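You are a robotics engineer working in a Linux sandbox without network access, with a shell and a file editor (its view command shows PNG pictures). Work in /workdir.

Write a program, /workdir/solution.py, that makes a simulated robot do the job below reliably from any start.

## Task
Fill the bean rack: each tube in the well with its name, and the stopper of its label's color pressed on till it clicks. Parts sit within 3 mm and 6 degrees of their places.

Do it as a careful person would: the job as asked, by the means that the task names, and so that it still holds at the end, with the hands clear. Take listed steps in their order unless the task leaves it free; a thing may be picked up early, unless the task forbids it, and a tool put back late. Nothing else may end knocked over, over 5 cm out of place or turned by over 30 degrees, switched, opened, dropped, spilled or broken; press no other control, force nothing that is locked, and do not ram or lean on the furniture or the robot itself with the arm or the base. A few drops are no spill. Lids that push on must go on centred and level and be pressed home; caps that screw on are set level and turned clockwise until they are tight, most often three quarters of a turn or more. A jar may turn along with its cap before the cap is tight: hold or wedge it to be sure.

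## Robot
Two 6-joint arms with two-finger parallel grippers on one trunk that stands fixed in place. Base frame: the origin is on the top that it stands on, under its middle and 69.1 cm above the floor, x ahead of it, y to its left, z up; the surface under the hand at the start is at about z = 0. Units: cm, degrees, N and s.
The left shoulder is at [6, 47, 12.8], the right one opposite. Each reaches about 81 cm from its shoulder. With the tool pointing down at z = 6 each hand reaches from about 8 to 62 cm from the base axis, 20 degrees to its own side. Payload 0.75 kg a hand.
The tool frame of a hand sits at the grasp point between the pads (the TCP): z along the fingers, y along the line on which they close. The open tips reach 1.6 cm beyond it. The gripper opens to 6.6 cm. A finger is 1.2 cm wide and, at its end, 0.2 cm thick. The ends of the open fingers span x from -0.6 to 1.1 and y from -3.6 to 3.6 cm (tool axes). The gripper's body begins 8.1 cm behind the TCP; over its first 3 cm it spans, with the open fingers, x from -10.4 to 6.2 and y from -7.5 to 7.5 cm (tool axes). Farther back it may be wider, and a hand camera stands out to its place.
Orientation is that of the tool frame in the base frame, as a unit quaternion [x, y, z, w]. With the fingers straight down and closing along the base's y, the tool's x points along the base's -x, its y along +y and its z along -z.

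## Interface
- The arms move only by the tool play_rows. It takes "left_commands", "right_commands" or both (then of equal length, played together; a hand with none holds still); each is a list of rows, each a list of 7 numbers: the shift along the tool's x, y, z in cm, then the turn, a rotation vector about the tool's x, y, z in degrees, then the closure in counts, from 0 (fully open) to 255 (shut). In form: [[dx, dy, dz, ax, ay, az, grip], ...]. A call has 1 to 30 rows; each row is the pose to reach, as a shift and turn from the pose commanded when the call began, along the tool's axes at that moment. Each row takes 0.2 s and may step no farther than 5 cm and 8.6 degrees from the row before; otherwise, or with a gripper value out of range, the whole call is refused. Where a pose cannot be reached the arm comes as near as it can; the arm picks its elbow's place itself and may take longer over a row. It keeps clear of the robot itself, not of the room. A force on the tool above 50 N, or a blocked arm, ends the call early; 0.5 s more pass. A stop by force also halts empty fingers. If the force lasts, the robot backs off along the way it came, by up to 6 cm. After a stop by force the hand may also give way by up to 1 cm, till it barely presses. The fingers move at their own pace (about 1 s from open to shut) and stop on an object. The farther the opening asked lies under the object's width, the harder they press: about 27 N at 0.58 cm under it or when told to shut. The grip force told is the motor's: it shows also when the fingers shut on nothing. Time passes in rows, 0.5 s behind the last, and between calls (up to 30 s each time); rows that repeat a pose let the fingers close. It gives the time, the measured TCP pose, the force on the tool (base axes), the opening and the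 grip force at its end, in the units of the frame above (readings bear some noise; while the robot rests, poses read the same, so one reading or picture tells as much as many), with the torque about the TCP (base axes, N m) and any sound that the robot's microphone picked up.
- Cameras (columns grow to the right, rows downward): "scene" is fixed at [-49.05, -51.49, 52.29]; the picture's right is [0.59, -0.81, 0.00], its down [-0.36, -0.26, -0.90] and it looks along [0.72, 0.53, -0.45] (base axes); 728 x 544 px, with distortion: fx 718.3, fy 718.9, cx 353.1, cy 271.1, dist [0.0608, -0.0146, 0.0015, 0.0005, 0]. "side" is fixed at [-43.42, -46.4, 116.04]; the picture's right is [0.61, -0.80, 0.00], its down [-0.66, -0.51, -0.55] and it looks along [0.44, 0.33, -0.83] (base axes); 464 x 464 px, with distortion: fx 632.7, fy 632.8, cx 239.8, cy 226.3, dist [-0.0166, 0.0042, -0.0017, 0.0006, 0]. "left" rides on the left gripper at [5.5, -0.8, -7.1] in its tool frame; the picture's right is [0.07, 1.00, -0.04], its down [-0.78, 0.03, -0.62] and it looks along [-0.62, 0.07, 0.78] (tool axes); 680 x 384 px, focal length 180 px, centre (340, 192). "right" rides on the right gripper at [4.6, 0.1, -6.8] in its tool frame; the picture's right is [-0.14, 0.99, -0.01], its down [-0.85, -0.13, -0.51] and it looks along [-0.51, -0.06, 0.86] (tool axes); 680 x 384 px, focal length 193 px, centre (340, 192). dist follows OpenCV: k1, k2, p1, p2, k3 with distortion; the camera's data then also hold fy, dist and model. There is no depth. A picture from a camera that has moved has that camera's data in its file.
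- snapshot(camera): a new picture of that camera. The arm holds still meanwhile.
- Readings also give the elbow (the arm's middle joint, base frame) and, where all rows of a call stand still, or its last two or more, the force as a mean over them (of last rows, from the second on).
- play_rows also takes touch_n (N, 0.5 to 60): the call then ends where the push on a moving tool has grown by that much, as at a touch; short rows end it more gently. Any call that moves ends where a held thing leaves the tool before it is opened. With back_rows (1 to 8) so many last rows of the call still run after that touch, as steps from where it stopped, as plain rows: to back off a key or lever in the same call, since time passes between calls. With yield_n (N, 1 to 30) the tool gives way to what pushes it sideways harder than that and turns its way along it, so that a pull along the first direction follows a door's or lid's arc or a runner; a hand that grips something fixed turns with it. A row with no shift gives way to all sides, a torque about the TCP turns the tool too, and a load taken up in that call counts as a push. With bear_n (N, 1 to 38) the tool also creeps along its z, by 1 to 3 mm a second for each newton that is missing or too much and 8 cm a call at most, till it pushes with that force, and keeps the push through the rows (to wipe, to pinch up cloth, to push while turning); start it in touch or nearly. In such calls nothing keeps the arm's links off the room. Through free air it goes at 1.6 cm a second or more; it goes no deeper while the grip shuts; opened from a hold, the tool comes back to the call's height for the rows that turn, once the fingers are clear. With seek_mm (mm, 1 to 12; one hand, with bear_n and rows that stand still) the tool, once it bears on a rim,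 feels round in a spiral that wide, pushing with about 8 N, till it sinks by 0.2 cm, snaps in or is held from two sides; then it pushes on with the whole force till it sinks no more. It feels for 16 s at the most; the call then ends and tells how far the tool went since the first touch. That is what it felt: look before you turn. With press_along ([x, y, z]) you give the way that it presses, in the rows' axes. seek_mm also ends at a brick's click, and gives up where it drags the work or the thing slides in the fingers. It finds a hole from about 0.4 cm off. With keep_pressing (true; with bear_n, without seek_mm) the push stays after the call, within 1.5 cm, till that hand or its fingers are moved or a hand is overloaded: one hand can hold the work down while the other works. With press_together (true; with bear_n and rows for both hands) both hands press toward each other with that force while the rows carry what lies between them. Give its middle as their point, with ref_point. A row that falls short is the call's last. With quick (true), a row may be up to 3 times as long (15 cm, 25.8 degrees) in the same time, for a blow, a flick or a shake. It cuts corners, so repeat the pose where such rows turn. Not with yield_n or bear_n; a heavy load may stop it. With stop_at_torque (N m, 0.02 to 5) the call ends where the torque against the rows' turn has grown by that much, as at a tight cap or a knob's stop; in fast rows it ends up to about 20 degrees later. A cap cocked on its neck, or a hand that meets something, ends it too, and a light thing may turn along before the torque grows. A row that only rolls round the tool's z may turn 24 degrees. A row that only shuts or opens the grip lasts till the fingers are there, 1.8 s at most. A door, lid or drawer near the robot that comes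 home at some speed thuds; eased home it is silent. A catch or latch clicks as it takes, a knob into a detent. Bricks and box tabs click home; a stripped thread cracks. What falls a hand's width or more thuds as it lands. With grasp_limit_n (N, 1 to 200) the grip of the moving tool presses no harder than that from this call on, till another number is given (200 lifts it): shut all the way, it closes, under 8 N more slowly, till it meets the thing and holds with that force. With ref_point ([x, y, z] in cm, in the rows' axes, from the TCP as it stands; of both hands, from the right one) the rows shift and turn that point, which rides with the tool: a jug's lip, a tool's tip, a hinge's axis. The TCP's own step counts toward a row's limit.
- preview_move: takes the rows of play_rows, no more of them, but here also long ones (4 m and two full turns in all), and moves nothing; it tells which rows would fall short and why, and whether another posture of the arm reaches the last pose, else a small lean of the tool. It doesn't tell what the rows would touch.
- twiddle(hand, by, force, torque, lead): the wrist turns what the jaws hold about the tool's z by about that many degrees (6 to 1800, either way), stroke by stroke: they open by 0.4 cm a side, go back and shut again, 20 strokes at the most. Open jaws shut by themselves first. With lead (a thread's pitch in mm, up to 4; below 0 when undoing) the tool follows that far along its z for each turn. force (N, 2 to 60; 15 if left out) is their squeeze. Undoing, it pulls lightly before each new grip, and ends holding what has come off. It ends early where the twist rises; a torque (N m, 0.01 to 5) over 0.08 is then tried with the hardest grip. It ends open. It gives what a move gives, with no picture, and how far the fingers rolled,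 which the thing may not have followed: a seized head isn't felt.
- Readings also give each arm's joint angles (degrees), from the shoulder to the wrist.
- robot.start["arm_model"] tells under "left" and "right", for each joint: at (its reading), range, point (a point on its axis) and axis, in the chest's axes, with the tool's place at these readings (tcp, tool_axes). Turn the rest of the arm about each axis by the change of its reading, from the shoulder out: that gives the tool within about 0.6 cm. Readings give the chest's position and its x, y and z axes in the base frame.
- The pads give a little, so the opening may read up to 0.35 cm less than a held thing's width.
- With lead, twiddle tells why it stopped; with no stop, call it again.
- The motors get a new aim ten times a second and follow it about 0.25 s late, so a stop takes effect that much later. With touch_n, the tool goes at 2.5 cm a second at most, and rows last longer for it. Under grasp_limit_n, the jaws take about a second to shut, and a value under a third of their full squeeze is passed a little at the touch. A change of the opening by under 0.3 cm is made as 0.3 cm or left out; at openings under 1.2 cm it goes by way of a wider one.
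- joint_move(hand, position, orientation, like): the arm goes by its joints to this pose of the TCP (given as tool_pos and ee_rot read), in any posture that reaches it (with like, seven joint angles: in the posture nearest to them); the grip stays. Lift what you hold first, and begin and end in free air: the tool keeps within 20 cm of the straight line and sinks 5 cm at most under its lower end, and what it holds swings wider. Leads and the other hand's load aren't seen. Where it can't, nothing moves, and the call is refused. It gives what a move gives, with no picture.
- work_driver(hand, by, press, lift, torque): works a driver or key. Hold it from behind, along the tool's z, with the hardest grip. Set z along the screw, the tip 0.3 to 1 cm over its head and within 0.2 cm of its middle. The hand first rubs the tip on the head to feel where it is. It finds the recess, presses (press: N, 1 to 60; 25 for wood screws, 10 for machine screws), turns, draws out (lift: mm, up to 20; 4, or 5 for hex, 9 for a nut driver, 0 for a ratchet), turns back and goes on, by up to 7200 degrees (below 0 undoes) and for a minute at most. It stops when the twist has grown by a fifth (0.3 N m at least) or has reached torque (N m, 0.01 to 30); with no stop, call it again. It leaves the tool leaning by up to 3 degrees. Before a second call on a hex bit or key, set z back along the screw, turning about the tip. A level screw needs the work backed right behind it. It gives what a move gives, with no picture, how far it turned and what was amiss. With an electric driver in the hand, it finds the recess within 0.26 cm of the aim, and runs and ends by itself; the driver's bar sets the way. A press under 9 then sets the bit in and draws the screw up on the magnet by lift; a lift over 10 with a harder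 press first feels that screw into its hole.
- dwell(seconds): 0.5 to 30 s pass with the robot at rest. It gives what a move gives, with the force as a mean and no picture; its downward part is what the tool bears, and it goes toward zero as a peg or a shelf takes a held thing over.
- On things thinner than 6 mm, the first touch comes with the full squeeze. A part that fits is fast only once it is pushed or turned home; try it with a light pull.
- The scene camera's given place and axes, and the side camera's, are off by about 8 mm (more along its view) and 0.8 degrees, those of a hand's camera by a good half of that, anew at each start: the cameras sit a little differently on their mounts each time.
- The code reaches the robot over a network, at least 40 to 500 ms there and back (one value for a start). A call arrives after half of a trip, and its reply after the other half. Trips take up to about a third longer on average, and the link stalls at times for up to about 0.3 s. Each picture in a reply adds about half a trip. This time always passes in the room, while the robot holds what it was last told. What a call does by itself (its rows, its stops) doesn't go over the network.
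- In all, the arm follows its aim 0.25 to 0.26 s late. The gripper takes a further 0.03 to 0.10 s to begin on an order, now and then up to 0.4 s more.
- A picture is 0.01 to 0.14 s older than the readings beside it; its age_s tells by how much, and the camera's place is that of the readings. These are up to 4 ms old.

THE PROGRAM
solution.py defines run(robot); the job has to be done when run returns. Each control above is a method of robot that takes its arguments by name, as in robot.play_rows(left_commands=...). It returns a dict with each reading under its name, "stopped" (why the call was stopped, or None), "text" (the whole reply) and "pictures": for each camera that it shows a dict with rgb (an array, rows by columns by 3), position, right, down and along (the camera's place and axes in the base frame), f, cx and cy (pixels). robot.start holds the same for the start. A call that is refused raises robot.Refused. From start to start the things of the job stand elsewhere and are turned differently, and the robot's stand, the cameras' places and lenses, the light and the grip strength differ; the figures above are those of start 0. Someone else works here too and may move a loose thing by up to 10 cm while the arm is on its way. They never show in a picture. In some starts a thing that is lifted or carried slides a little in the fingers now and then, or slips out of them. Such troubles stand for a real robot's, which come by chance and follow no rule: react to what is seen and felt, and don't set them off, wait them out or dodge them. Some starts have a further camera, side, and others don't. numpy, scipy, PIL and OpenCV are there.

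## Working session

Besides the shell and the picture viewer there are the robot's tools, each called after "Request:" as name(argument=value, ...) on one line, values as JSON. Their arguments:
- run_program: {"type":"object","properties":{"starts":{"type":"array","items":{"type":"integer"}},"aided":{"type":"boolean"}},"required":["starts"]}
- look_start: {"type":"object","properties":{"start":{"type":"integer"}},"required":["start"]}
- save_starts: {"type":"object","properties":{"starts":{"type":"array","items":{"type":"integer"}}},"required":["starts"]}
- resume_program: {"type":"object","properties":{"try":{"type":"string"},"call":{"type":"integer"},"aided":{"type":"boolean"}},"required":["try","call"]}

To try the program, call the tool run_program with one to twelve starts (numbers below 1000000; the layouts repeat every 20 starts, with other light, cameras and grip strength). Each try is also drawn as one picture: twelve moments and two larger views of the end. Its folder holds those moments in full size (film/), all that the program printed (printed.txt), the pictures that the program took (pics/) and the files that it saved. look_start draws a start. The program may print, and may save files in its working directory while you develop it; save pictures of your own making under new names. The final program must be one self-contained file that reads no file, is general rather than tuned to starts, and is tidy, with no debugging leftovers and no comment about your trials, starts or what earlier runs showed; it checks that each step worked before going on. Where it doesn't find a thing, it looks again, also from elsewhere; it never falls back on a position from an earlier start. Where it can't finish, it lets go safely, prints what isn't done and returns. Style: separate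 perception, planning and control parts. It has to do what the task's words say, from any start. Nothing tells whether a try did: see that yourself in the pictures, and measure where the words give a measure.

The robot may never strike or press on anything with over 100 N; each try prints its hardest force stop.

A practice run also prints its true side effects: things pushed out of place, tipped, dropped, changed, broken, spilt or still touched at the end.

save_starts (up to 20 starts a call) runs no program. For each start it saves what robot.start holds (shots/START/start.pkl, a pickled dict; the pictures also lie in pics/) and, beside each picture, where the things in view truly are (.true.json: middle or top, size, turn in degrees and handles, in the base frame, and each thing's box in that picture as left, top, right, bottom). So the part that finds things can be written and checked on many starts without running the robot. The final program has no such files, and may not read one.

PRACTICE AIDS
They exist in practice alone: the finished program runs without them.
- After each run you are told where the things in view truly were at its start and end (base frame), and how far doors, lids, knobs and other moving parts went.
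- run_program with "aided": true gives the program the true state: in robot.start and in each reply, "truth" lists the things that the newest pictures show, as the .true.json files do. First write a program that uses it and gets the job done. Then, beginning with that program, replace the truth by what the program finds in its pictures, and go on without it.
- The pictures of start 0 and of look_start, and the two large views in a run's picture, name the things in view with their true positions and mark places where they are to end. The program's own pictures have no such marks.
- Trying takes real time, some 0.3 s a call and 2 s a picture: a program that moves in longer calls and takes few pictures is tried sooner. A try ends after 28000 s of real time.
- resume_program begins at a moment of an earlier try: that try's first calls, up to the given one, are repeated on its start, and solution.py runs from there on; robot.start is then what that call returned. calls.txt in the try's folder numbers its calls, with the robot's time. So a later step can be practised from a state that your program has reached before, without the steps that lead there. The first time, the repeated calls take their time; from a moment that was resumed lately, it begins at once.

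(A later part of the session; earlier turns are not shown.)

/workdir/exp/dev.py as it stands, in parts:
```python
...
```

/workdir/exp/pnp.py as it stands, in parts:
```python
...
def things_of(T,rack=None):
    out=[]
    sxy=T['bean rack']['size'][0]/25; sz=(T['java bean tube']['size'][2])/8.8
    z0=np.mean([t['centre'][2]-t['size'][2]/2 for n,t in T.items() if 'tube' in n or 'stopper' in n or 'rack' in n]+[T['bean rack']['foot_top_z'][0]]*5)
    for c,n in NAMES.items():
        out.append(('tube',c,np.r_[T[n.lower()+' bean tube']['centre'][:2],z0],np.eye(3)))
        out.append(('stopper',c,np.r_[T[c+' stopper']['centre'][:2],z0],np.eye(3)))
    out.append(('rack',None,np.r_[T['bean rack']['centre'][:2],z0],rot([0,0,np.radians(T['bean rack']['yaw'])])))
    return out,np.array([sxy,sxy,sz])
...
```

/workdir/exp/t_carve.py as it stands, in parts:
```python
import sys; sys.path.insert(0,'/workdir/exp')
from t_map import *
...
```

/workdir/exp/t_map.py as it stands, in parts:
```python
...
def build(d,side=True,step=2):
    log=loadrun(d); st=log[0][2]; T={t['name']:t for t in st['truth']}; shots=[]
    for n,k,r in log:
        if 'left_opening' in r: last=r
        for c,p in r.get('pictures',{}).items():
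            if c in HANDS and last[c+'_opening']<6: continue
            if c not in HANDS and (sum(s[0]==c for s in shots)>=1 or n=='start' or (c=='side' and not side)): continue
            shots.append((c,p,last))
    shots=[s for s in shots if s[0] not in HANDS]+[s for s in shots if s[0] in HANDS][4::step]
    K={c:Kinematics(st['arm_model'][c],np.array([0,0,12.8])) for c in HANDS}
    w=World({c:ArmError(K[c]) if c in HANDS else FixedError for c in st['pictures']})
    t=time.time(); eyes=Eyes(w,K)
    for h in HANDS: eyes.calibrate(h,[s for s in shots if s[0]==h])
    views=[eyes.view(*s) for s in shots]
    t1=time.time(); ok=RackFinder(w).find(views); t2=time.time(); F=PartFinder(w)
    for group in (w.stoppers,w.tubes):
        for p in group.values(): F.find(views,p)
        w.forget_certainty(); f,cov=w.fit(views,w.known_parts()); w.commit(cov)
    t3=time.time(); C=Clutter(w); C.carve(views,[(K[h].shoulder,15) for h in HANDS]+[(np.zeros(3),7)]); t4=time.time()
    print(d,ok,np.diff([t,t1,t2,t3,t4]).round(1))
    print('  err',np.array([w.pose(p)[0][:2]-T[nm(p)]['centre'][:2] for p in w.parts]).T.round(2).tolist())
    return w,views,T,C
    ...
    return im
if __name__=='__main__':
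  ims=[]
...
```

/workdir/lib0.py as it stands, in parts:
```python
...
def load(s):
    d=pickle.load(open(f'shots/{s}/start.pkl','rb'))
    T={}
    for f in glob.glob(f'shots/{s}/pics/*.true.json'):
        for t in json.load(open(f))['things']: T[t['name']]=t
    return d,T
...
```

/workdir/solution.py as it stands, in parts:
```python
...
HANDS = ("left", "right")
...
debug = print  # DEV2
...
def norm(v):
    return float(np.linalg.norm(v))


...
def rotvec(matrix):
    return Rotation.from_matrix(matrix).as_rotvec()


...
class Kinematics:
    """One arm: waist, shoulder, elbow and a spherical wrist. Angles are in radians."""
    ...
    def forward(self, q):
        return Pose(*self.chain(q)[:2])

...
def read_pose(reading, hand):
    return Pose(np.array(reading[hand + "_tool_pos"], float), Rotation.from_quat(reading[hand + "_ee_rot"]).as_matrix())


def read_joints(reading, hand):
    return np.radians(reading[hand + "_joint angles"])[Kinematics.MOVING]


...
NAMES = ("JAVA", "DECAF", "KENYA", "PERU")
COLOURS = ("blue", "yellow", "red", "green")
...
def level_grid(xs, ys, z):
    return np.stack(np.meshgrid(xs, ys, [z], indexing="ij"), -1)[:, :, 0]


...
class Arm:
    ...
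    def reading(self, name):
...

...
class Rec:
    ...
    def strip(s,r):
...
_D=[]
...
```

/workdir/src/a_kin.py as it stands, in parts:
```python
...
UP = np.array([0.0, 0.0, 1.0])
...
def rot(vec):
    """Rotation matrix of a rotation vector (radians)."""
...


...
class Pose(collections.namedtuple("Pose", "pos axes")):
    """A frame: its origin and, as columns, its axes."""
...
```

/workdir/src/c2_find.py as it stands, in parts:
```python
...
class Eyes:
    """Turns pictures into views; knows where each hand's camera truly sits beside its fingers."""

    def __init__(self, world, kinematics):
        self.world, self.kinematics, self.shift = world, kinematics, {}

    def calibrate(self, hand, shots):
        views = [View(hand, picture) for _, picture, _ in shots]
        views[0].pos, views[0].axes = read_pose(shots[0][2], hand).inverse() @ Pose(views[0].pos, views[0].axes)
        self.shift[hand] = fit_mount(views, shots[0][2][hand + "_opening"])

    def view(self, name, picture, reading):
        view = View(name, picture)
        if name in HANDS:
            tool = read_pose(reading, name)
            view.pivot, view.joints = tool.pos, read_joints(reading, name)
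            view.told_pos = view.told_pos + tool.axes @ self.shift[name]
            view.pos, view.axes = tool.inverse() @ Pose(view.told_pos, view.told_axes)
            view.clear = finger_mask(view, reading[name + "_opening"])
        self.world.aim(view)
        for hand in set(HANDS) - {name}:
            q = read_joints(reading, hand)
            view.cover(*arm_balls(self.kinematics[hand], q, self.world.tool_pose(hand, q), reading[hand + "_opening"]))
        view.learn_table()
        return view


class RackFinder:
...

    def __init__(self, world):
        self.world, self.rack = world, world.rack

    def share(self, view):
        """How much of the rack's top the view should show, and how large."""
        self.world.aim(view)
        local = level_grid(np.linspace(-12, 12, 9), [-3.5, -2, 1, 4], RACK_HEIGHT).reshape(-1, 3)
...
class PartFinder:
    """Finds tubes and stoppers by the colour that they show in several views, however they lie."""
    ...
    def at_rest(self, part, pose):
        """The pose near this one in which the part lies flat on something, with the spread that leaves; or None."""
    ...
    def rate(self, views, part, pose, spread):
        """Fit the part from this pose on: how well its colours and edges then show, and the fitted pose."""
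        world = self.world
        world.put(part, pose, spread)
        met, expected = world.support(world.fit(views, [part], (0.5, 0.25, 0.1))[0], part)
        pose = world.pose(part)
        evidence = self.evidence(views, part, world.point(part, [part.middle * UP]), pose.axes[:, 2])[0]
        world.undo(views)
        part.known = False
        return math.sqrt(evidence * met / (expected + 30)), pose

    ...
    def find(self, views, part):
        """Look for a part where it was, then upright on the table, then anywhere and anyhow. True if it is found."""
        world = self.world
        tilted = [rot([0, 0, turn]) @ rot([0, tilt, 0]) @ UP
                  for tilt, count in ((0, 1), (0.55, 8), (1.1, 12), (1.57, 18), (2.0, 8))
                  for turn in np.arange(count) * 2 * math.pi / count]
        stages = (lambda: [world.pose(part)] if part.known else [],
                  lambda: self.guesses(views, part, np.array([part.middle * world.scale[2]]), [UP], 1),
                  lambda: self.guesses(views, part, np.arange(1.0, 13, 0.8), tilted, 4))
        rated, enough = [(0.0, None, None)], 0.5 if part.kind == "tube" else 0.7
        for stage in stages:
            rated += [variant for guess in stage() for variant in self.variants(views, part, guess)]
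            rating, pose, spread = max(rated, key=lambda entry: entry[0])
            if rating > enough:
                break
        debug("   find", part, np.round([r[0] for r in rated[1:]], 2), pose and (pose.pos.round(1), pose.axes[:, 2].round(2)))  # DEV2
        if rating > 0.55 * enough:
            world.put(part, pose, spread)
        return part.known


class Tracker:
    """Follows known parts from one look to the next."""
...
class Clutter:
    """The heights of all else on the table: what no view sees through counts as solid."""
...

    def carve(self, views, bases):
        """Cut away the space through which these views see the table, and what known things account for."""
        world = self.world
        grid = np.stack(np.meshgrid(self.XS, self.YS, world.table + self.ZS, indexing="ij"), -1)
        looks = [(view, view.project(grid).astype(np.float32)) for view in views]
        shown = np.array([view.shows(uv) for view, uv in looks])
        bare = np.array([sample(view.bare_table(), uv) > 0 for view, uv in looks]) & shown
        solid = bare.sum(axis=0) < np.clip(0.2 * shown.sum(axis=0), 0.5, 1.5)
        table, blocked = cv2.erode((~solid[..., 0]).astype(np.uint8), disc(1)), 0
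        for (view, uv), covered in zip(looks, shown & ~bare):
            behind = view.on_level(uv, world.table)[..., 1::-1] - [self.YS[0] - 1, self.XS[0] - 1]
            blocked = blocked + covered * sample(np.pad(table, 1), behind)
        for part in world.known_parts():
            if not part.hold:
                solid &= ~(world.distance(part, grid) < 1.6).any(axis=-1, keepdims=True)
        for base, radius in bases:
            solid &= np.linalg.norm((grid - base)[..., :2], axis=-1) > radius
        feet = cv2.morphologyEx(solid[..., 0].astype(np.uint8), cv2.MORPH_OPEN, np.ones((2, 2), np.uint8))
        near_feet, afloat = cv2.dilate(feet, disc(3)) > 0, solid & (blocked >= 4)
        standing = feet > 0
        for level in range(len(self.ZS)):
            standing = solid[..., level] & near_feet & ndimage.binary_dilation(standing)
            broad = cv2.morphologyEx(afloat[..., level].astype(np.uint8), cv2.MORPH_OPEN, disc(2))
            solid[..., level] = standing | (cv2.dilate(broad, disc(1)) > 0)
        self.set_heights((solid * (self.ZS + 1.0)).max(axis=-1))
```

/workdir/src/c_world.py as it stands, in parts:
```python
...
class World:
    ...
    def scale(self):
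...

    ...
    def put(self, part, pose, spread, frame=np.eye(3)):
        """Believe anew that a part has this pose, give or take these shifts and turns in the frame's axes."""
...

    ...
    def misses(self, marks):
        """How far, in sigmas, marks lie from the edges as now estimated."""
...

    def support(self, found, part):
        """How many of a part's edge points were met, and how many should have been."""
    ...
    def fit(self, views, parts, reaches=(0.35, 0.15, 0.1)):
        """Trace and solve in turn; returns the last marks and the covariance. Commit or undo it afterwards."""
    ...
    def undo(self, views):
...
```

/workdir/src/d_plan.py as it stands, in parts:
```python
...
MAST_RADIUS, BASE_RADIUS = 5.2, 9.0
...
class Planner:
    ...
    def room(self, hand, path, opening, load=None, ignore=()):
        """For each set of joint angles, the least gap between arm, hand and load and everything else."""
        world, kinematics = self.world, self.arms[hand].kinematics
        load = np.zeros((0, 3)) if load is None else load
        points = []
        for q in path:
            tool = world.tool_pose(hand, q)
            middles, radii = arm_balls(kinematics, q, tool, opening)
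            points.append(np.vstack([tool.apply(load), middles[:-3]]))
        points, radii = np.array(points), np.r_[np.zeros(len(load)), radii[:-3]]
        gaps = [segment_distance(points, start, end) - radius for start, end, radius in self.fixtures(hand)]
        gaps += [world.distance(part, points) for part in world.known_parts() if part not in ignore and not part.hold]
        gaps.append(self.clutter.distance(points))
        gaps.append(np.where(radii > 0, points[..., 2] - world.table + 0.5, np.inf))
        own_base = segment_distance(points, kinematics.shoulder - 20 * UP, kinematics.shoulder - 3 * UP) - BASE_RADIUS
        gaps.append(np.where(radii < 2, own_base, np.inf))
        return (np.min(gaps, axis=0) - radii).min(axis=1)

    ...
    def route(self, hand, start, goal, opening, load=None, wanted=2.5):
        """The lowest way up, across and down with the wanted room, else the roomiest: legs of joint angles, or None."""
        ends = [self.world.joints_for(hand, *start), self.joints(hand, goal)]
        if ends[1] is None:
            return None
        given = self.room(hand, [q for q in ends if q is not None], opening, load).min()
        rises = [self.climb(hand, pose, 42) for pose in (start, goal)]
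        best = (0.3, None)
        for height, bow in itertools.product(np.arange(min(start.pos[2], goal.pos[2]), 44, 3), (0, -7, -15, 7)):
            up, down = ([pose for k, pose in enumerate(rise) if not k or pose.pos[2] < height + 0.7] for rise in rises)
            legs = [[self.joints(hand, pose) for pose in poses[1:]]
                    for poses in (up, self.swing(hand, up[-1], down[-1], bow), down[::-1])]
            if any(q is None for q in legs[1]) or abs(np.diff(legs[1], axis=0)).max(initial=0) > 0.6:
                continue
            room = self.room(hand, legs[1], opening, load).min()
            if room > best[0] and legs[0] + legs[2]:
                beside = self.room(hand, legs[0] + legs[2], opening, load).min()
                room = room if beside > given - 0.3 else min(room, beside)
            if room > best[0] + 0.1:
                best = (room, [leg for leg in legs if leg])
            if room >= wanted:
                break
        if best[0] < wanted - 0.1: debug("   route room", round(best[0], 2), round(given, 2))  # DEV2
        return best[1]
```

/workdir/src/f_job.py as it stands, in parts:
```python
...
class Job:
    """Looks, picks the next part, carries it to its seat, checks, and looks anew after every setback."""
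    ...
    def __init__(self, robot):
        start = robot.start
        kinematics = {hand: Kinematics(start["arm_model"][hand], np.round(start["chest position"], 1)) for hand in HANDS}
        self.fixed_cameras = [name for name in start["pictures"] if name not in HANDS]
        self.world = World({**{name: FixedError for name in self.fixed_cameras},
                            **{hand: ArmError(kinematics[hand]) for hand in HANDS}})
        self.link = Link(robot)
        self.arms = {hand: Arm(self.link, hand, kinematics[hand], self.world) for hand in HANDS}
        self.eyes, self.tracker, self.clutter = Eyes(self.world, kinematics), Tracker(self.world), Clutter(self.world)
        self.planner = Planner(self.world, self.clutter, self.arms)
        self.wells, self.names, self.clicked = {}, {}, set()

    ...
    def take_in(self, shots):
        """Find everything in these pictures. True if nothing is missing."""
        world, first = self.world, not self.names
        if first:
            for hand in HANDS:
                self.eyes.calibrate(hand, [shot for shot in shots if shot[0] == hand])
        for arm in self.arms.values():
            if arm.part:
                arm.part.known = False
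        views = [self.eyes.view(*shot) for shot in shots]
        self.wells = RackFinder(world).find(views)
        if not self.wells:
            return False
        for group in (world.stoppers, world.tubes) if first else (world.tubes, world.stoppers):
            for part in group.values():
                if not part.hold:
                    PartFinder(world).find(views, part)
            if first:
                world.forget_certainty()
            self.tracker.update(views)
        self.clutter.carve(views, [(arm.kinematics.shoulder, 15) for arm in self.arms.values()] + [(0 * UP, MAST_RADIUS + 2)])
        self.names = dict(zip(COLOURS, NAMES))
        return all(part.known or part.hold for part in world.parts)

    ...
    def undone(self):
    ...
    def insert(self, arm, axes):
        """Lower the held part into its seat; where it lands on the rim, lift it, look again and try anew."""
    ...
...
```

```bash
        depth = (RACK_HEIGHT - WELL_FLOOR if part.kind == "tube" else PLUG_DEPTH) * world.scale[2]

        def over_rim(height):
            return self.holding_at(part, self.seat(part)[0], axes).raised(depth + height)

        self.travel(arm, self.planner.climb(arm.hand, over_rim(2.0), over_rim(5.0).pos[2])[-1])
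        self.look(arm, [world.rack], fixed=True)
        for nudge in ((0, 0), (0, 0), (0.2, 0), (-0.2, 0), (0, 0.2), (0, -0.2)):
            shift = axes[:, :2] @ nudge * [1, 1, 0]
            self.settle(arm, over_rim(1.0), within=0.3)
            self.look(arm, [world.rack], fixed=True)
            self.settle(arm, over_rim(0.4).shifted(shift))
            inside = over_rim(-min(depth, 1.0)).shifted(shift)
            stopped = self.step(arm, inside, touch_n=18)
            debug("   in", (arm.pose.pos - inside.pos).round(2), arm.force)  # DEV2
            if not stopped and arm.pose.pos[2] < inside.pos[2] + 0.45:
                return over_rim(-depth).shifted(shift)
            self.rise(arm, 1.5)
        raise Setback(f"the {part} does not go into the {onto}")

    def jostled(self):
        """Work at the rack may have pushed it, and what stands in it, a little."""
        self.world.loosen(self.world.rack, [0.15, 0.15, 0.001, 0.0001, 0.0001, 0.01])
        for part in self.world.parts[1:]:
            if self.seated(part):
                self.world.loosen(part, [0.15, 0.15, 0.02, 0.002, 0.002, 0.001])

    def seat_tube(self, arm, axes):
        tube = arm.part
        bottom = self.insert(arm, axes).raised(-0.1)
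        self.step(arm, bottom, touch_n=18)
        debug("   down", (arm.pose.pos - bottom.pos).round(2), arm.force)  # DEV2
        self.let_go(arm, Pose(self.seat(tube)[0], np.eye(3)), [0.05, 0.05, 0.1, 0.005, 0.005, 0.001])
        self.jostled()
        self.look(arm, [tube, self.world.rack], fixed=True)

    def seat_stopper(self, arm, axes):
        stopper, clicks = arm.part, self.link.clicks
        self.insert(arm, axes)
        if self.link.clicks > clicks or arm.bear_down((6, 12, 18)):
            self.clicked.add(stopper)
        self.let_go(arm, Pose(self.seat(stopper)[0], np.eye(3)), [0.05, 0.05, 0.15, 0.03, 0.03, 0.001])
        self.jostled()
        self.look(arm, [stopper], fixed=True)

    def press_home(self, stopper):
        """Press on a stopper with shut fingers till it clicks."""
        hand, pose = self.planner.press(stopper)
        if not pose:
            raise Setback(f"no hand gets at the {stopper}")
        arm = self.arms[hand]
        offset = pose.pos - self.world.point(stopper, CAP_TOP * UP)
        self.make_way_for(arm)
        self.travel(arm, pose.raised(3.5))
        self.look(arm, [stopper])
        pose = Pose(self.world.point(stopper, CAP_TOP * UP) + offset, pose.axes)
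        arm.open_to(0.0)
        self.settle(arm, pose.raised(0.5))
        clicks = self.link.clicks
        self.step(arm, pose.raised(-0.15), touch_n=18)
        if self.link.clicks > clicks or arm.bear_down((8, 15, 21, 27, 32, 36, 40, 44)):
            self.clicked.add(stopper)
        self.rise(arm, 3.5)
        arm.open_to(FULL_OPENING)
        self.jostled()
        self.look(arm, [stopper], fixed=True)
        if stopper not in self.clicked:
            raise Setback(f"the {stopper} did not click")

    def set_down(self, arm, spot, axes):
        """Put the held part on the table: upright, or on its side where it is half turned over."""
        world, part = self.world, arm.part

        def resting():
            axis = axes @ part.hold.axes[:, 2]
            if axis[2] > 0.7:
                return self.holding_at(part, spot, axes)
            level = turn_onto(axis, unit(axis * [1, 1, 0])) @ axes
            return Pose(spot + part.radius * world.scale[0] * UP - level @ self.planner.grip_point(part, part.hold), level)

        self.travel(arm, resting().raised(4.0))
        self.look(arm, [], fixed=True)
        self.settle(arm, resting().raised(0.6), within=0.3)
        self.step(arm, resting().raised(-0.1), touch_n=18)
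        self.let_go(arm, resting() @ part.hold, [0.4, 0.4, 0.04, 0.005, 0.005, 0.05])
        self.look(arm, [part])

    def put_aside(self, arm):
        """Stand a part that a setback has left in the hand on a free spot."""
        lean = math.atan2(-arm.part.hold.axes[0, 2], -arm.part.hold.axes[2, 2])
        lean -= math.pi / 2 * (abs(lean) > 2)
        options = [(*self.planner.place(arm.hand, arm.part, spot, lean), spot) for spot in self.planner.free_spots(arm.part, 12)]
        _, axes, spot = min(options, key=lambda option: option[0], default=(None,) * 3)
        if axes is None:
            raise Setback(f"there is no room to put the {arm.part} down")
        self.set_down(arm, spot, axes)

    def carry(self, part, way):
        arm = self.arms[way.hand]
        debug(part, way.hand, "cost %.1f" % way.cost, "lean", round(math.degrees(math.asin(-way.place_axes[2, 0]))), way.spot, "t", self.link.reading["t"])  # DEV2
        self.clicked.discard(part)
        self.make_way_for(arm)
        self.pick(arm, part, way.pick.axes)
        if way.spot is not None:
            self.set_down(arm, way.spot, way.place_axes)
        elif part.kind == "tube":
            self.seat_tube(arm, way.place_axes)
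        else:
            self.seat_stopper(arm, way.place_axes)

    def advance(self):
        """Do the next step: tubes first, then their stoppers."""
        for arm in self.arms.values():
            if arm.part:
                return self.put_aside(arm)
        if not self.wells:
            raise Setback("the rack was not found")
        ready = [part for part in self.undone() if part.known and (part.kind == "tube" or self.seated(self.seat(part)[1]))]
        for part in ready:
            if self.seated(part):
                return self.press_home(part)
        for kind in ("tube", "stopper"):
            options = [(part, way) for part in ready if part.kind == kind for way in self.planner.ways(part, *self.seat(part))[:1]]
            if options:
                return self.carry(*min(options, key=lambda option: self.effort(option[1])))
        raise Setback("nothing that is left to do can be seen and reached")

    def effort(self, way):
        """Go on with the hand that is out, and leave the awkward carries till their neighbours are gone."""
        return max(way.cost, 3.0) + (self.arms[way.hand].pose.pos[2] > 28)

    def work(self):
        setbacks, surveyed = 0, False
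        while setbacks < self.MOST_SETBACKS:
            try:
                if not surveyed:
                    self.survey()
                    surveyed = True
                    if not self.undone():
                        return
                self.advance()
                surveyed = bool(self.undone())
            except Setback as setback:
                print(f"Looking again, as {setback}.")
                setbacks, surveyed = setbacks + 1, False


def run(robot):
    job = Job(robot)
    job.work()
    print("Not done: " + ", ".join(map(str, job.undone())) if job.undone() else "The bean rack is filled.")
E
cat > exp/dev.py <<'E'
import time, traceback
np.set_printoptions(precision=2,suppress=True,linewidth=170)
_D=[]
def debug(*a): _D.append(' '.join(map(str,a)))
_print=print
def print(*a): debug('>>',*a); _print(*a)
def _tname(p): return 'bean rack' if p.kind=='rack' else p.colour+' stopper' if p.kind=='stopper' else dict(zip(COLOURS,NAMES))[p.colour].lower()+' bean tube'
def _report(s,arm,wanted,missed):
    T={t['name']:t for n,k,r in s.link.robot.log[-2:] for t in r.get('truth') or []}; o=[]
    for p in wanted+[arm.part]*bool(arm.part):
        t=T.get(_tname(p)); f=[m for m in s.tracker.found if m.view.name in HANDS]
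        o+=[p.kind,'%d/%d'%s.world.support(f,p)]+([s.world.point(p,[0,0,p.height/2])-t['centre']]+(['tilt %.0f|%s'%(s.world.tilt(p),t.get('tilt'))] if p.kind!='rack' else []) if t else [])
    debug('   look',len(s.link.robot.log)-1,*o,'missed' if missed else '',*missed)
Job.report=_report
_run=run
def run(robot):
    robot=Rec(robot); t=time.time()
    try: _run(robot)
    except Exception: debug(traceback.format_exc()); raise
    finally: robot.save(); debug('real',round(time.time()-t),'cpu',round(time.process_time())); open('debug.txt','w').write('\n'.join(_D)+'\n')
E
cat > mkdev.sh <<'E'
#!/bin/bash
cd /workdir; ./mk.sh src/a_kin.py src/b_see.py src/c_world.py src/c2_find.py src/d_plan.py src/e_arm.py src/f_job.py exp/rec.py exp/dev.py "$@"
E
chmod +x mkdev.sh; ./mkdev.sh
```

```text
runs/004_start0  [0.5 1.4 7.4 0.8]
runs/004_start25  [0.5 1.8 7.7 0.7]
runs/004_start1  [0.5 1.6 4.6 0.7]
runs/004_start2  [0.4 1.6 4.5 0.7]
runs/004_start4  [0.4 1.6 4.7 0.7]
runs/004_start6  [0.4 2.8 7.8 0.7]
   [0.77 0.76];   [0.78 0.75];   [0.78 0.77];   [0.86 0.85];   [0.47 0.47 0.37 0.19 0.4 0.16 0. 0.06];   [0.76];   [0.64];   [0.71];
   [0.87 0.81];   [0.84 0.81];   [0.7 0.67];   [0.78 0.76];   [0.62];   [0.75];   [0.5 0.5 0.5 0.5 0.5];   [0.51];
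   [0.88 0.87];   [0.76 0.76];   [0.79 0.79];   [0.89 0.88];   [0.6];   [0.56];   [0.7];   [0.62];
   [0.85 0.84];   [0.77 0.78];   [0.75 0.75];   [0.83 0.83];   [0.63];   [0.59];   [0.67];   [0.71];
   [0.85 0.83];   [0.77 0.76];   [0.81 0.78];   [0.83 0.8 ];   [0.57];   [0.7];   [0.63];   [0.61];
   [0.86 0.87];   [0.75 0.75];   [0.82 0.81];   [0.86 0.85];   [0.74];   [0.61];   [0.5 0. 0.05 0.18 0.13 0.1 0.16 0.17 0.19 0.08 0.09];   [0.57];
1942 solution.py
```

Request:
run_program(starts=[0], aided=true)

```text
start 0: the program ran to its end; ended at 0 s after 0 calls; force stops 0; side effects: none; picture: runs/007_start0/film.png
truly, at the start (base frame, cm): java bean tube middle [44.7, 16.3, 4.6], turned -19.0 degrees; decaf bean tube middle [40.4, 11.3, 4.6], turned -150.0 degrees; kenya bean tube middle [28.0, -27.3, 4.6], turned 161.0 degrees; peru bean tube middle [38.9, -11.9, 4.6], turned 9.0 degrees; blue stopper middle [4.9, -30.0, 1.2], turned -89.0 degrees; yellow stopper middle [35.0, -31.1, 1.2], turned -67.0 degrees; red stopper middle [17.4, 12.4, 1.2], turned -141.0 degrees; green stopper middle [18.1, -11.5, 1.2], turned -56.0 degrees; steel pitcher middle [32.2, 23.3, 6.7], turned -127.0 degrees; bean rack middle [30.7, -5.2, 1.6], turned -103.0 degrees; coffee tin middle [55.3, -14.7, 5.0], turned 172.0 degrees; scrap tray middle [37.7, 41.8, 1.0], turned -126.0 degrees
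truly, at the end (base frame, cm): java bean tube middle [44.7, 16.3, 4.6], turned -19.0 degrees; decaf bean tube middle [40.4, 11.3, 4.6], turned -150.0 degrees; kenya bean tube middle [28.0, -27.3, 4.6], turned 161.0 degrees; peru bean tube middle [38.9, -11.9, 4.6], turned 9.0 degrees; blue stopper middle [4.9, -30.0, 1.2], turned -89.0 degrees; yellow stopper middle [35.0, -31.1, 1.2], turned -67.0 degrees; red stopper middle [17.4, 12.4, 1.2], turned -141.0 degrees; green stopper middle [18.1, -11.5, 1.2], turned -56.0 degrees; steel pitcher middle [32.2, 23.3, 6.7], turned -127.0 degrees; bean rack middle [30.7, -5.2, 1.6], turned -103.0 degrees; coffee tin middle [55.3, -14.7, 5.0], turned 172.0 degrees; scrap tray middle [37.7, 41.8, 1.0], turned -126.0 degrees
Looking again, as the right hand finds no free way.
Looking again, as the right hand finds no free way.
Looking again, as the right hand finds no free way.
Looking again, as the right hand finds no free way.
Looking again, as the right hand finds no free way.
Looking again, as the right hand finds no free way.
Looking again, as the right hand finds no free way.
Looking again, as the right hand finds no free way.
Looking again, as the right hand finds no free way.
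Looking again, as the right hand finds no free way.
Looking again, as the right hand finds no free way.
Looking again, as the right hand finds no free way.
Looking again, as the right hand finds no free way.
Looking again, as the right hand finds no free way.
Looking again, as the right hand finds no free way.
Looking again, as the right hand finds no free way.
Not done: blue tube, yellow tube, red tube, green tube, blue stopper, yellow stopper, red stopper, green stopper
```

```bash
cd /workdir && export OPENBLAS_NUM_THREADS=1 && cat > exp/t_flip.py <<'E'
import sys; sys.path.insert(0,'/workdir/exp')
from t_map import *
import c2_find; c2_find.debug=lambda *a:0
w,views,T,C=build('runs/004_start4',False); F=PartFinder(w)
for p in list(w.stoppers.values())[:2]:
    P=w.pose(p); flip = Pose(2 * p.middle * w.scale[2] * UP, rot([math.pi, 0, 0]))
    for pose in (P,P@flip):
        r=F.at_rest(p,pose); w.put(p,*r); f,_=w.fit(views,[p],(.5,.25,.1))
        print(p,r[0].pos,w.pose(p).pos,w.table,w.scale,w.support(f,p),np.sqrt(np.mean(np.concatenate([w.misses(m) for m in f]).clip(-3,3)**2)), np.abs([v.jitter for v in views]).max(0))
        w.undo(views)
    w.put(p,*F.at_rest(p,P))
E
python exp/t_flip.py | tail -4
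```

```text
blue stopper [17.761 -5.842 -0.893] [17.763 -5.838 -0.909] -0.8931161218715105 [0.953 0.953 1.017] (227, 229) 0.4562881421284862 [0.005 0.007 0.008 0.001 0.    0.   ]
blue stopper [17.761 -5.842  1.548] [17.734 -5.745  1.726] -0.8063374224756903 [0.953 0.953 1.013] (225, 242) 0.9190436432783241 [0.009 0.025 0.014 0.003 0.001 0.001]
yellow stopper [ 38.022 -14.536  -0.893] [ 38.024 -14.528  -0.923] -0.9094291848863326 [0.953 0.953 1.017] (293, 333) 1.025068131305125 [0.005 0.004 0.003 0.001 0.    0.001]
yellow stopper [ 38.022 -14.536   1.548] [ 38.042 -14.442   1.686] -0.8732582058518829 [0.952 0.952 1.012] (282, 331) 1.2024864947886216 [0.017 0.025 0.017 0.003 0.002 0.001]
```

```bash
cd /workdir && export OPENBLAS_NUM_THREADS=1 && python - <<'E'
s=open('src/c2_find.py').read()
s=s.replace('''        met, expected = world.support(world.fit(views, [part], (0.5, 0.25, 0.1))[0], part)
        pose = world.pose(part)
''','''        found, _ = world.fit(views, [part], (0.5, 0.25, 0.1))
        met, expected = sum(np.exp(-world.misses(marks) ** 2 / 2).sum() for marks in found), world.support(found, part)[1]
        pose = world.pose(part)
''').replace('0.5 if part.kind == "tube" else 0.7','0.45 if part.kind == "tube" else 0.62')
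s=s.replace('''    def __init__(self, world):
        self.world = world
        self.set_heights(np.full((len(self.XS), len(self.YS)), self.TALLEST))

    def set_heights(self, heights):
''','''    def __init__(self, world, bases):
        self.world = world
        ground = level_grid(self.XS, self.YS, 0)
        self.off_robot = np.all([np.linalg.norm((ground - base)[..., :2], axis=-1) > radius for base, radius in bases], axis=0)
        self.set_heights(self.TALLEST * self.off_robot)

    def set_heights(self, heights):
''').replace("def carve(self, views, bases):","def carve(self, views):").replace('''        for base, radius in bases:
            solid &= np.linalg.norm((grid - base)[..., :2], axis=-1) > radius
''','''        solid &= self.off_robot[..., None]
''')
open('src/c2_find.py','w').write(s)
s=open('src/f_job.py').read()
s=s.replace('''        self.eyes, self.tracker, self.clutter = Eyes(self.world, kinematics), Tracker(self.world), Clutter(self.world)
''','''        self.eyes, self.tracker = Eyes(self.world, kinematics), Tracker(self.world)
        self.clutter = Clutter(self.world, [(kinematics[hand].shoulder, 16) for hand in HANDS] + [(0 * UP, MAST_RADIUS + 2)])
''').replace("self.clutter.carve(views, [(arm.kinematics.shoulder, 15) for arm in self.arms.values()] + [(0 * UP, MAST_RADIUS + 2)])","self.clutter.carve(views)")
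open('src/f_job.py','w').write(s)
s=open('src/d_plan.py').read()
s=s.replace("middles[:-3]","middles[:-5]").replace("radii[:-3]","radii[:-5]")
open('src/d_plan.py','w').write(s)
s=open('exp/t_map.py').read()
s=s.replace("C=Clutter(w); C.carve(views,[(K[h].shoulder,15) for h in HANDS]+[(np.zeros(3),7)])","C=Clutter(w,[(K[h].shoulder,16) for h in HANDS]+[(np.zeros(3),7)]); C.carve(views)")
open('exp/t_map.py','w').write(s)
E
cat > exp/fake.py <<'E'
import sys,time; sys.path.insert(0,'/workdir')
from lib0 import *
import solution as S
from solution import *
from builtins import print
class Fake:
    Refused=ValueError
    def __init__(s,st):
        s.start=st; s.r={k:v for k,v in st.items() if k!='pictures'}; s.K={c:Kinematics(st['arm_model'][c],np.array([0,0,12.8])) for c in HANDS}; s.n=0
    def snapshot(s,camera): return {'pictures':{camera:None}}
def test(n):
    st,T=load(n); T={**load((n+20)%40)[1],**T}
    if 'bean rack' not in T: return
    f=Fake(st); j=Job(f); w=j.world; S._D.clear(); t=time.time()
    def mk(a):
        def send(cmds,**o):
            prev=a.kinematics.forward(a.command)
            for q in cmds:
                p=a.kinematics.forward(q); assert norm(p.pos-prev.pos)<4.95 and np.degrees(norm(rotvec(prev.axes.T@p.axes)))<8.5,(norm(p.pos-prev.pos),np.degrees(norm(rotvec(prev.axes.T@p.axes)))); prev=p
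            a.command=cmds[-1]; h=a.hand; p=a.kinematics.forward(a.aim); r=j.link.reading=dict(j.link.reading); f.n+=1
            r['t']+=0.2*len(cmds)+0.8; r[h+'_tool_pos']=p.pos; r[h+'_ee_rot']=Rotation.from_matrix(p.axes).as_quat(); r[h+'_joint angles']=np.insert(np.degrees(a.aim),2,0)
            r[h+'_opening']=max(a.opening_asked,3.45*w.scale[0])
        a.send=send; a.bear_down=lambda F:F[-1]>20
    for a in j.arms.values(): mk(a)
    def take_in(shots):
        if j.names: return True
        S.debug('shots',len(shots)); R=T['bean rack']; w.mean[:3]=w.prior[:3]=R['foot_top_z'][0],R['size'][0]/25,R['size'][2]/3.2
        for p in w.parts:
            t=T[S._tname(p)]; w.put(p,Pose(np.r_[t['centre'][:2],w.table],rot([0,0,np.radians(t['yaw'])])),[.1]*6)
        C=j.clutter; g=level_grid(C.XS,C.YS,0); H=np.where((g[...,0]>68)|(abs(g[...,1])>54)|(g[...,0]<-9),25.5,0)
        for nme,t in T.items():
            if nme.split()[-1] in('soap','pail','pitcher','tin','tray'):
                H=np.maximum(H,(np.linalg.norm(g[...,:2]-t['centre'][:2],axis=-1)<t['size'][0]/2+1.2)*(25.5 if t['centre'][0]>44 and 'tray' not in nme else min(25.5,t['size'][2]+3)))
        C.set_heights(H*C.off_robot); j.names=dict(zip(COLOURS,NAMES)); j.wells=dict(zip(NAMES,np.random.RandomState(n).permutation(4))); return True
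    j.take_in=take_in; j.look=lambda *a,**k:None; j.MOST_SETBACKS=2; S.print=S.debug
    j.work(); o=[]
    for l in S._D:
        x=l.split()
        if 'cost' in x: o.append(f"{x[1][0]}{x[2][0].upper()}{x[6]}:{x[4]}"+('' if x[7]=='None' else '*'))
        elif x[0] not in('grip','in','down'): o.append('['+l.strip().replace('route room','rr')+']')
    print(n,len(j.undone()),f.n,round(j.link.reading['t']),'%.0fs'%(time.time()-t),*o,flush=True); return j
if __name__=='__main__':
    for n in sys.argv[1:]: test(int(n))
E
./mkdev.sh; (python exp/fake.py $(seq 0 9) > tmp/a.txt 2>&1 &  python exp/fake.py $(seq 10 18) > tmp/b.txt 2>&1; wait); cut -c1-260 tmp/a.txt tmp/b.txt
```

```text
1945 solution.py
Still running in the background as job /tmp/bash_jobs.1000/2aea79668814 (pid 2410).
```

```bash
cd /workdir; kill -- -2410; cut -c1-260 tmp/a.txt tmp/b.txt; export OPENBLAS_NUM_THREADS=1; timeout -s INT 40 python -c "
import sys; sys.path.insert(0,'exp')
from fake import *
import cProfile,pstats
pr=cProfile.Profile()
try: pr.runcall(test,0)
except KeyboardInterrupt: pass
print(S._D[:30]); pstats.Stats(pr).sort_stats('cumtime').print_stats(22)" | cut -c1-700 | grep -v '^$'
```

```text
0 0 178 393 34s [rr 2.11 2.11] [rr 2.11 2.11] [rr 2.11 2.11] [rr 2.11 2.11] [shots 14] tL20:2.7 tR0:6.0* tR0:0.3 tR10:1.2 tR40:23.7 sR-15:0.5 sR0:0.2 sR20:1.1 sR10:1.6
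1 0 194 432 54s [rr 2.12 2.12] [rr 2.12 2.12] [rr 2.13 2.13] [rr 2.13 2.13] [shots 14] tL30:2.3 tL0:0.1 tR0:5.5* tR-15:1.6 tR10:0.7 sR0:0.9 sR20:2.5 sR20:1.3 sL-15:7.3* sL0:0.5
2 0 176 382 28s [rr 2.11 2.11] [rr 2.11 2.11] [rr 2.11 2.11] [rr 2.11 2.11] [shots 14] tL10:0.3 tL20:1.6 tL-15:1.0 tR20:12.9* tR20:1.3 sR20:2.0 sR10:0.3 sR10:0.5 sR20:1.5
3 0 180 413 46s [rr 2.11 2.11] [rr 2.11 2.11] [rr 2.12 2.12] [rr 2.12 2.12] [shots 14] tR0:0.8 tR30:2.4 tR10:0.9 tR0:0.2 sR0:0.2 sR-15:2.7 sL-15:5.9* sL20:2.0 sL20:1.9
4 0 190 423 45s [rr 2.11 2.11] [rr 2.11 2.11] [rr 2.12 2.12] [rr 2.12 2.12] [shots 14] tL0:0.0 tL10:0.4 tL0:0.6 tR-15:5.9* tR20:2.1 sR20:1.2 sR20:0.9 sR30:4.2 sL-15:6.9* sL10:0.9
5 0 163 363 22s [rr 2.12 2.12] [rr 2.12 2.12] [rr 2.13 2.13] [rr 2.13 2.13] [shots 14] tR30:2.3 tR30:2.6 tR10:1.1 tR20:1.7 sR20:2.0 sR20:1.2 sR20:1.6 sL-15:1.6
6 0 175 386 36s [rr 2.12 2.12] [rr 2.12 2.12] [rr 2.11 2.11] [rr 2.11 2.11] [shots 14] tL0:0.1 tL30:3.0 tL0:0.6 tL20:2.2 sL10:0.5 sL0:0.5 sL0:0.1 sR0:4.8* sR40:10.0
7 0 189 413 56s [rr 2.11 2.11] [rr 2.11 2.11] [rr 2.1 2.1] [rr 2.1 2.1] [shots 14] tR0:0.0 tR20:2.2 tR0:0.5 tL0:5.4* tR0:inf sR0:0.2 sR10:0.8 sR10:0.8 sL-15:4.9* sL20:1.3
8 0 189 406 49s [rr 2.12 2.12] [rr 2.12 2.12] [rr 2.13 2.13] [rr 2.13 2.13] [shots 14] tR0:0.0 tR20:1.0 tR0:0.8 tL0:4.6* tL0:0.4 sL10:0.3 sL30:3.2 sL30:4.1 sR0:5.6* sR0:0.2
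9 0 175 373 30s [rr 2.12 2.12] [rr 2.12 2.12] [rr 2.11 2.11] [rr 2.11 2.11] [shots 14] tL0:0.1 tL0:0.3 tL0:0.5 tR0:5.7* tR0:0.3 sR10:0.8 sR20:1.6 sR10:0.4 sR30:3.3
10 0 189 415 42s [rr 2.12 2.12] [rr 2.12 2.12] [rr 2.1 2.1] [rr 2.1 2.1] [shots 14] tR0:0.4 tR30:2.1 tR0:1.0 tL0:7.1* tL10:0.6 sL20:1.4 sL30:2.5 sL10:0.5 sR0:7.2* sR0:0.2
11 0 188 408 47s [rr 2.11 2.11] [rr 2.11 2.11] [rr 2.12 2.12] [rr 2.12 2.12] [shots 14] tR20:0.8 tR10:0.5 tL0:13.5* tL0:0.1 tL0:0.2 sL0:0.5 sL10:0.4 sL0:0.2 sR-15:5.4* sR10:0.4
12 0 175 378 24s [rr 2.12 2.12] [rr 2.12 2.12] [rr 2.11 2.11] [rr 2.11 2.11] [shots 14] tL0:0.2 tL0:0.4 tL10:1.2 [rr 2.07 2.52] tR0:11.4* tR0:0.2 sR20:1.9 sR10:1.0 sR0:1.0 sR10:0.3
['   route room 2.11 2.11', '   route room 2.11 2.11', '   route room 2.11 2.11', '   route room 2.11 2.11', 'shots 14', 'blue tube left cost 2.7 lean 20 None t 48.6', '   grip -0.05 [0. 0. 0.]', '   in [-0.  0.  0.] [ 0.8 -0.6  0.1]', '   down [-0.  0.  0.] [ 0.8 -0.6  0.1]', 'red tube right cost 6.0 lean 0 [12.  6.  0.] t 82.60000000000002', '   grip -0.05 [-0. -0.  0.]', 'red tube right cost 0.3 lean 0 None t 118.20000000000005', '   grip -0.05 [-0. -0.  0.]', '   in [-0. -0.  0.] [ 0.5 -0.5 -0.2]', '   down [-0. -0.  0.] [ 0.5 -0.5 -0.2]', 'green tube right cost 1.2 lean 10 None t 144.60000000000005', '   grip -0.05 [-0. -0.  0.]', '   in [-0. -0.  0.] [ 0.5 -0.5 -0.2]', '   down [-0. -0
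         21311217 function calls (21264531 primitive calls) in 39.528 seconds
   Ordered by: cumulative time
   List reduced from 461 to 22 due to restriction <22>
   ncalls  tottime  percall  cumtime  percall filename:lineno(function)
        1    0.000    0.000   39.614   39.614 /workdir/exp/fake.py:11(test)
        1    0.000    0.000   39.565   39.565 /workdir/solution.py:1887(work)
       13    0.001    0.000   35.612    2.739 /workdir/solution.py:1866(advance)
     1119    0.062    0.000   30.373    0.027 /workdir/solution.py:1233(cheapest)
       23    0.001    0.000   29.769    1.294 /workdir/solution.py:1310(ways)
      541    0.007    0.000   23.275    0.043 /workdir/solution.py:1291(carries)
   290881   12.104    0.000   22.256    0.000 /workdir/solution.py:99(chain)
   123754    0.095    0.000   21.967    0.000 /workdir/solution.py:671(tool_pose)
   123754    1.074    0.000   21.872    0.000 /workdir/solution.py:567(true_pose)
     2319    0.232    0.000   19.443    0.008 /workdir/solution.py:1215(room)
    50381    0.192    0.000   18.485    0.000 /workdir/solution.py:1193(joints)
    50466    0.203    0.000   18.196    0.000 /workdir/solution.py:676(joints_for)
      471    0.006    0.000   15.273    0.032 /workdir/solution.py:1283(picks)
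      516    0.010    0.000   15.267    0.030 /workdir/solution.py:1265(pick)
      563    0.010    0.000   14.477    0.026 /workdir/solution.py:1276(place)
133546/87211    0.019    0.000   14.426    0.000 {built-in method builtins.min}
      210    0.000    0.000   14.408    0.069 /workdir/solution.py:1320(<genexpr>)
  2162442    1.263    0.000   11.587    0.000 /workdir/solution.py:29(rot)
   126566    0.112    0.000    9.824    0.000 /workdir/solution.py:109(forward)
  2162442    9.407    0.000    9.407    0.000 {Rodrigues}
       85    0.014    0.000    7.936    0.093 /workdir/solution.py:1373(route)
       61    0.001    0.000    6.727    0.110 /workdir/solution.py:1567(travel)
```

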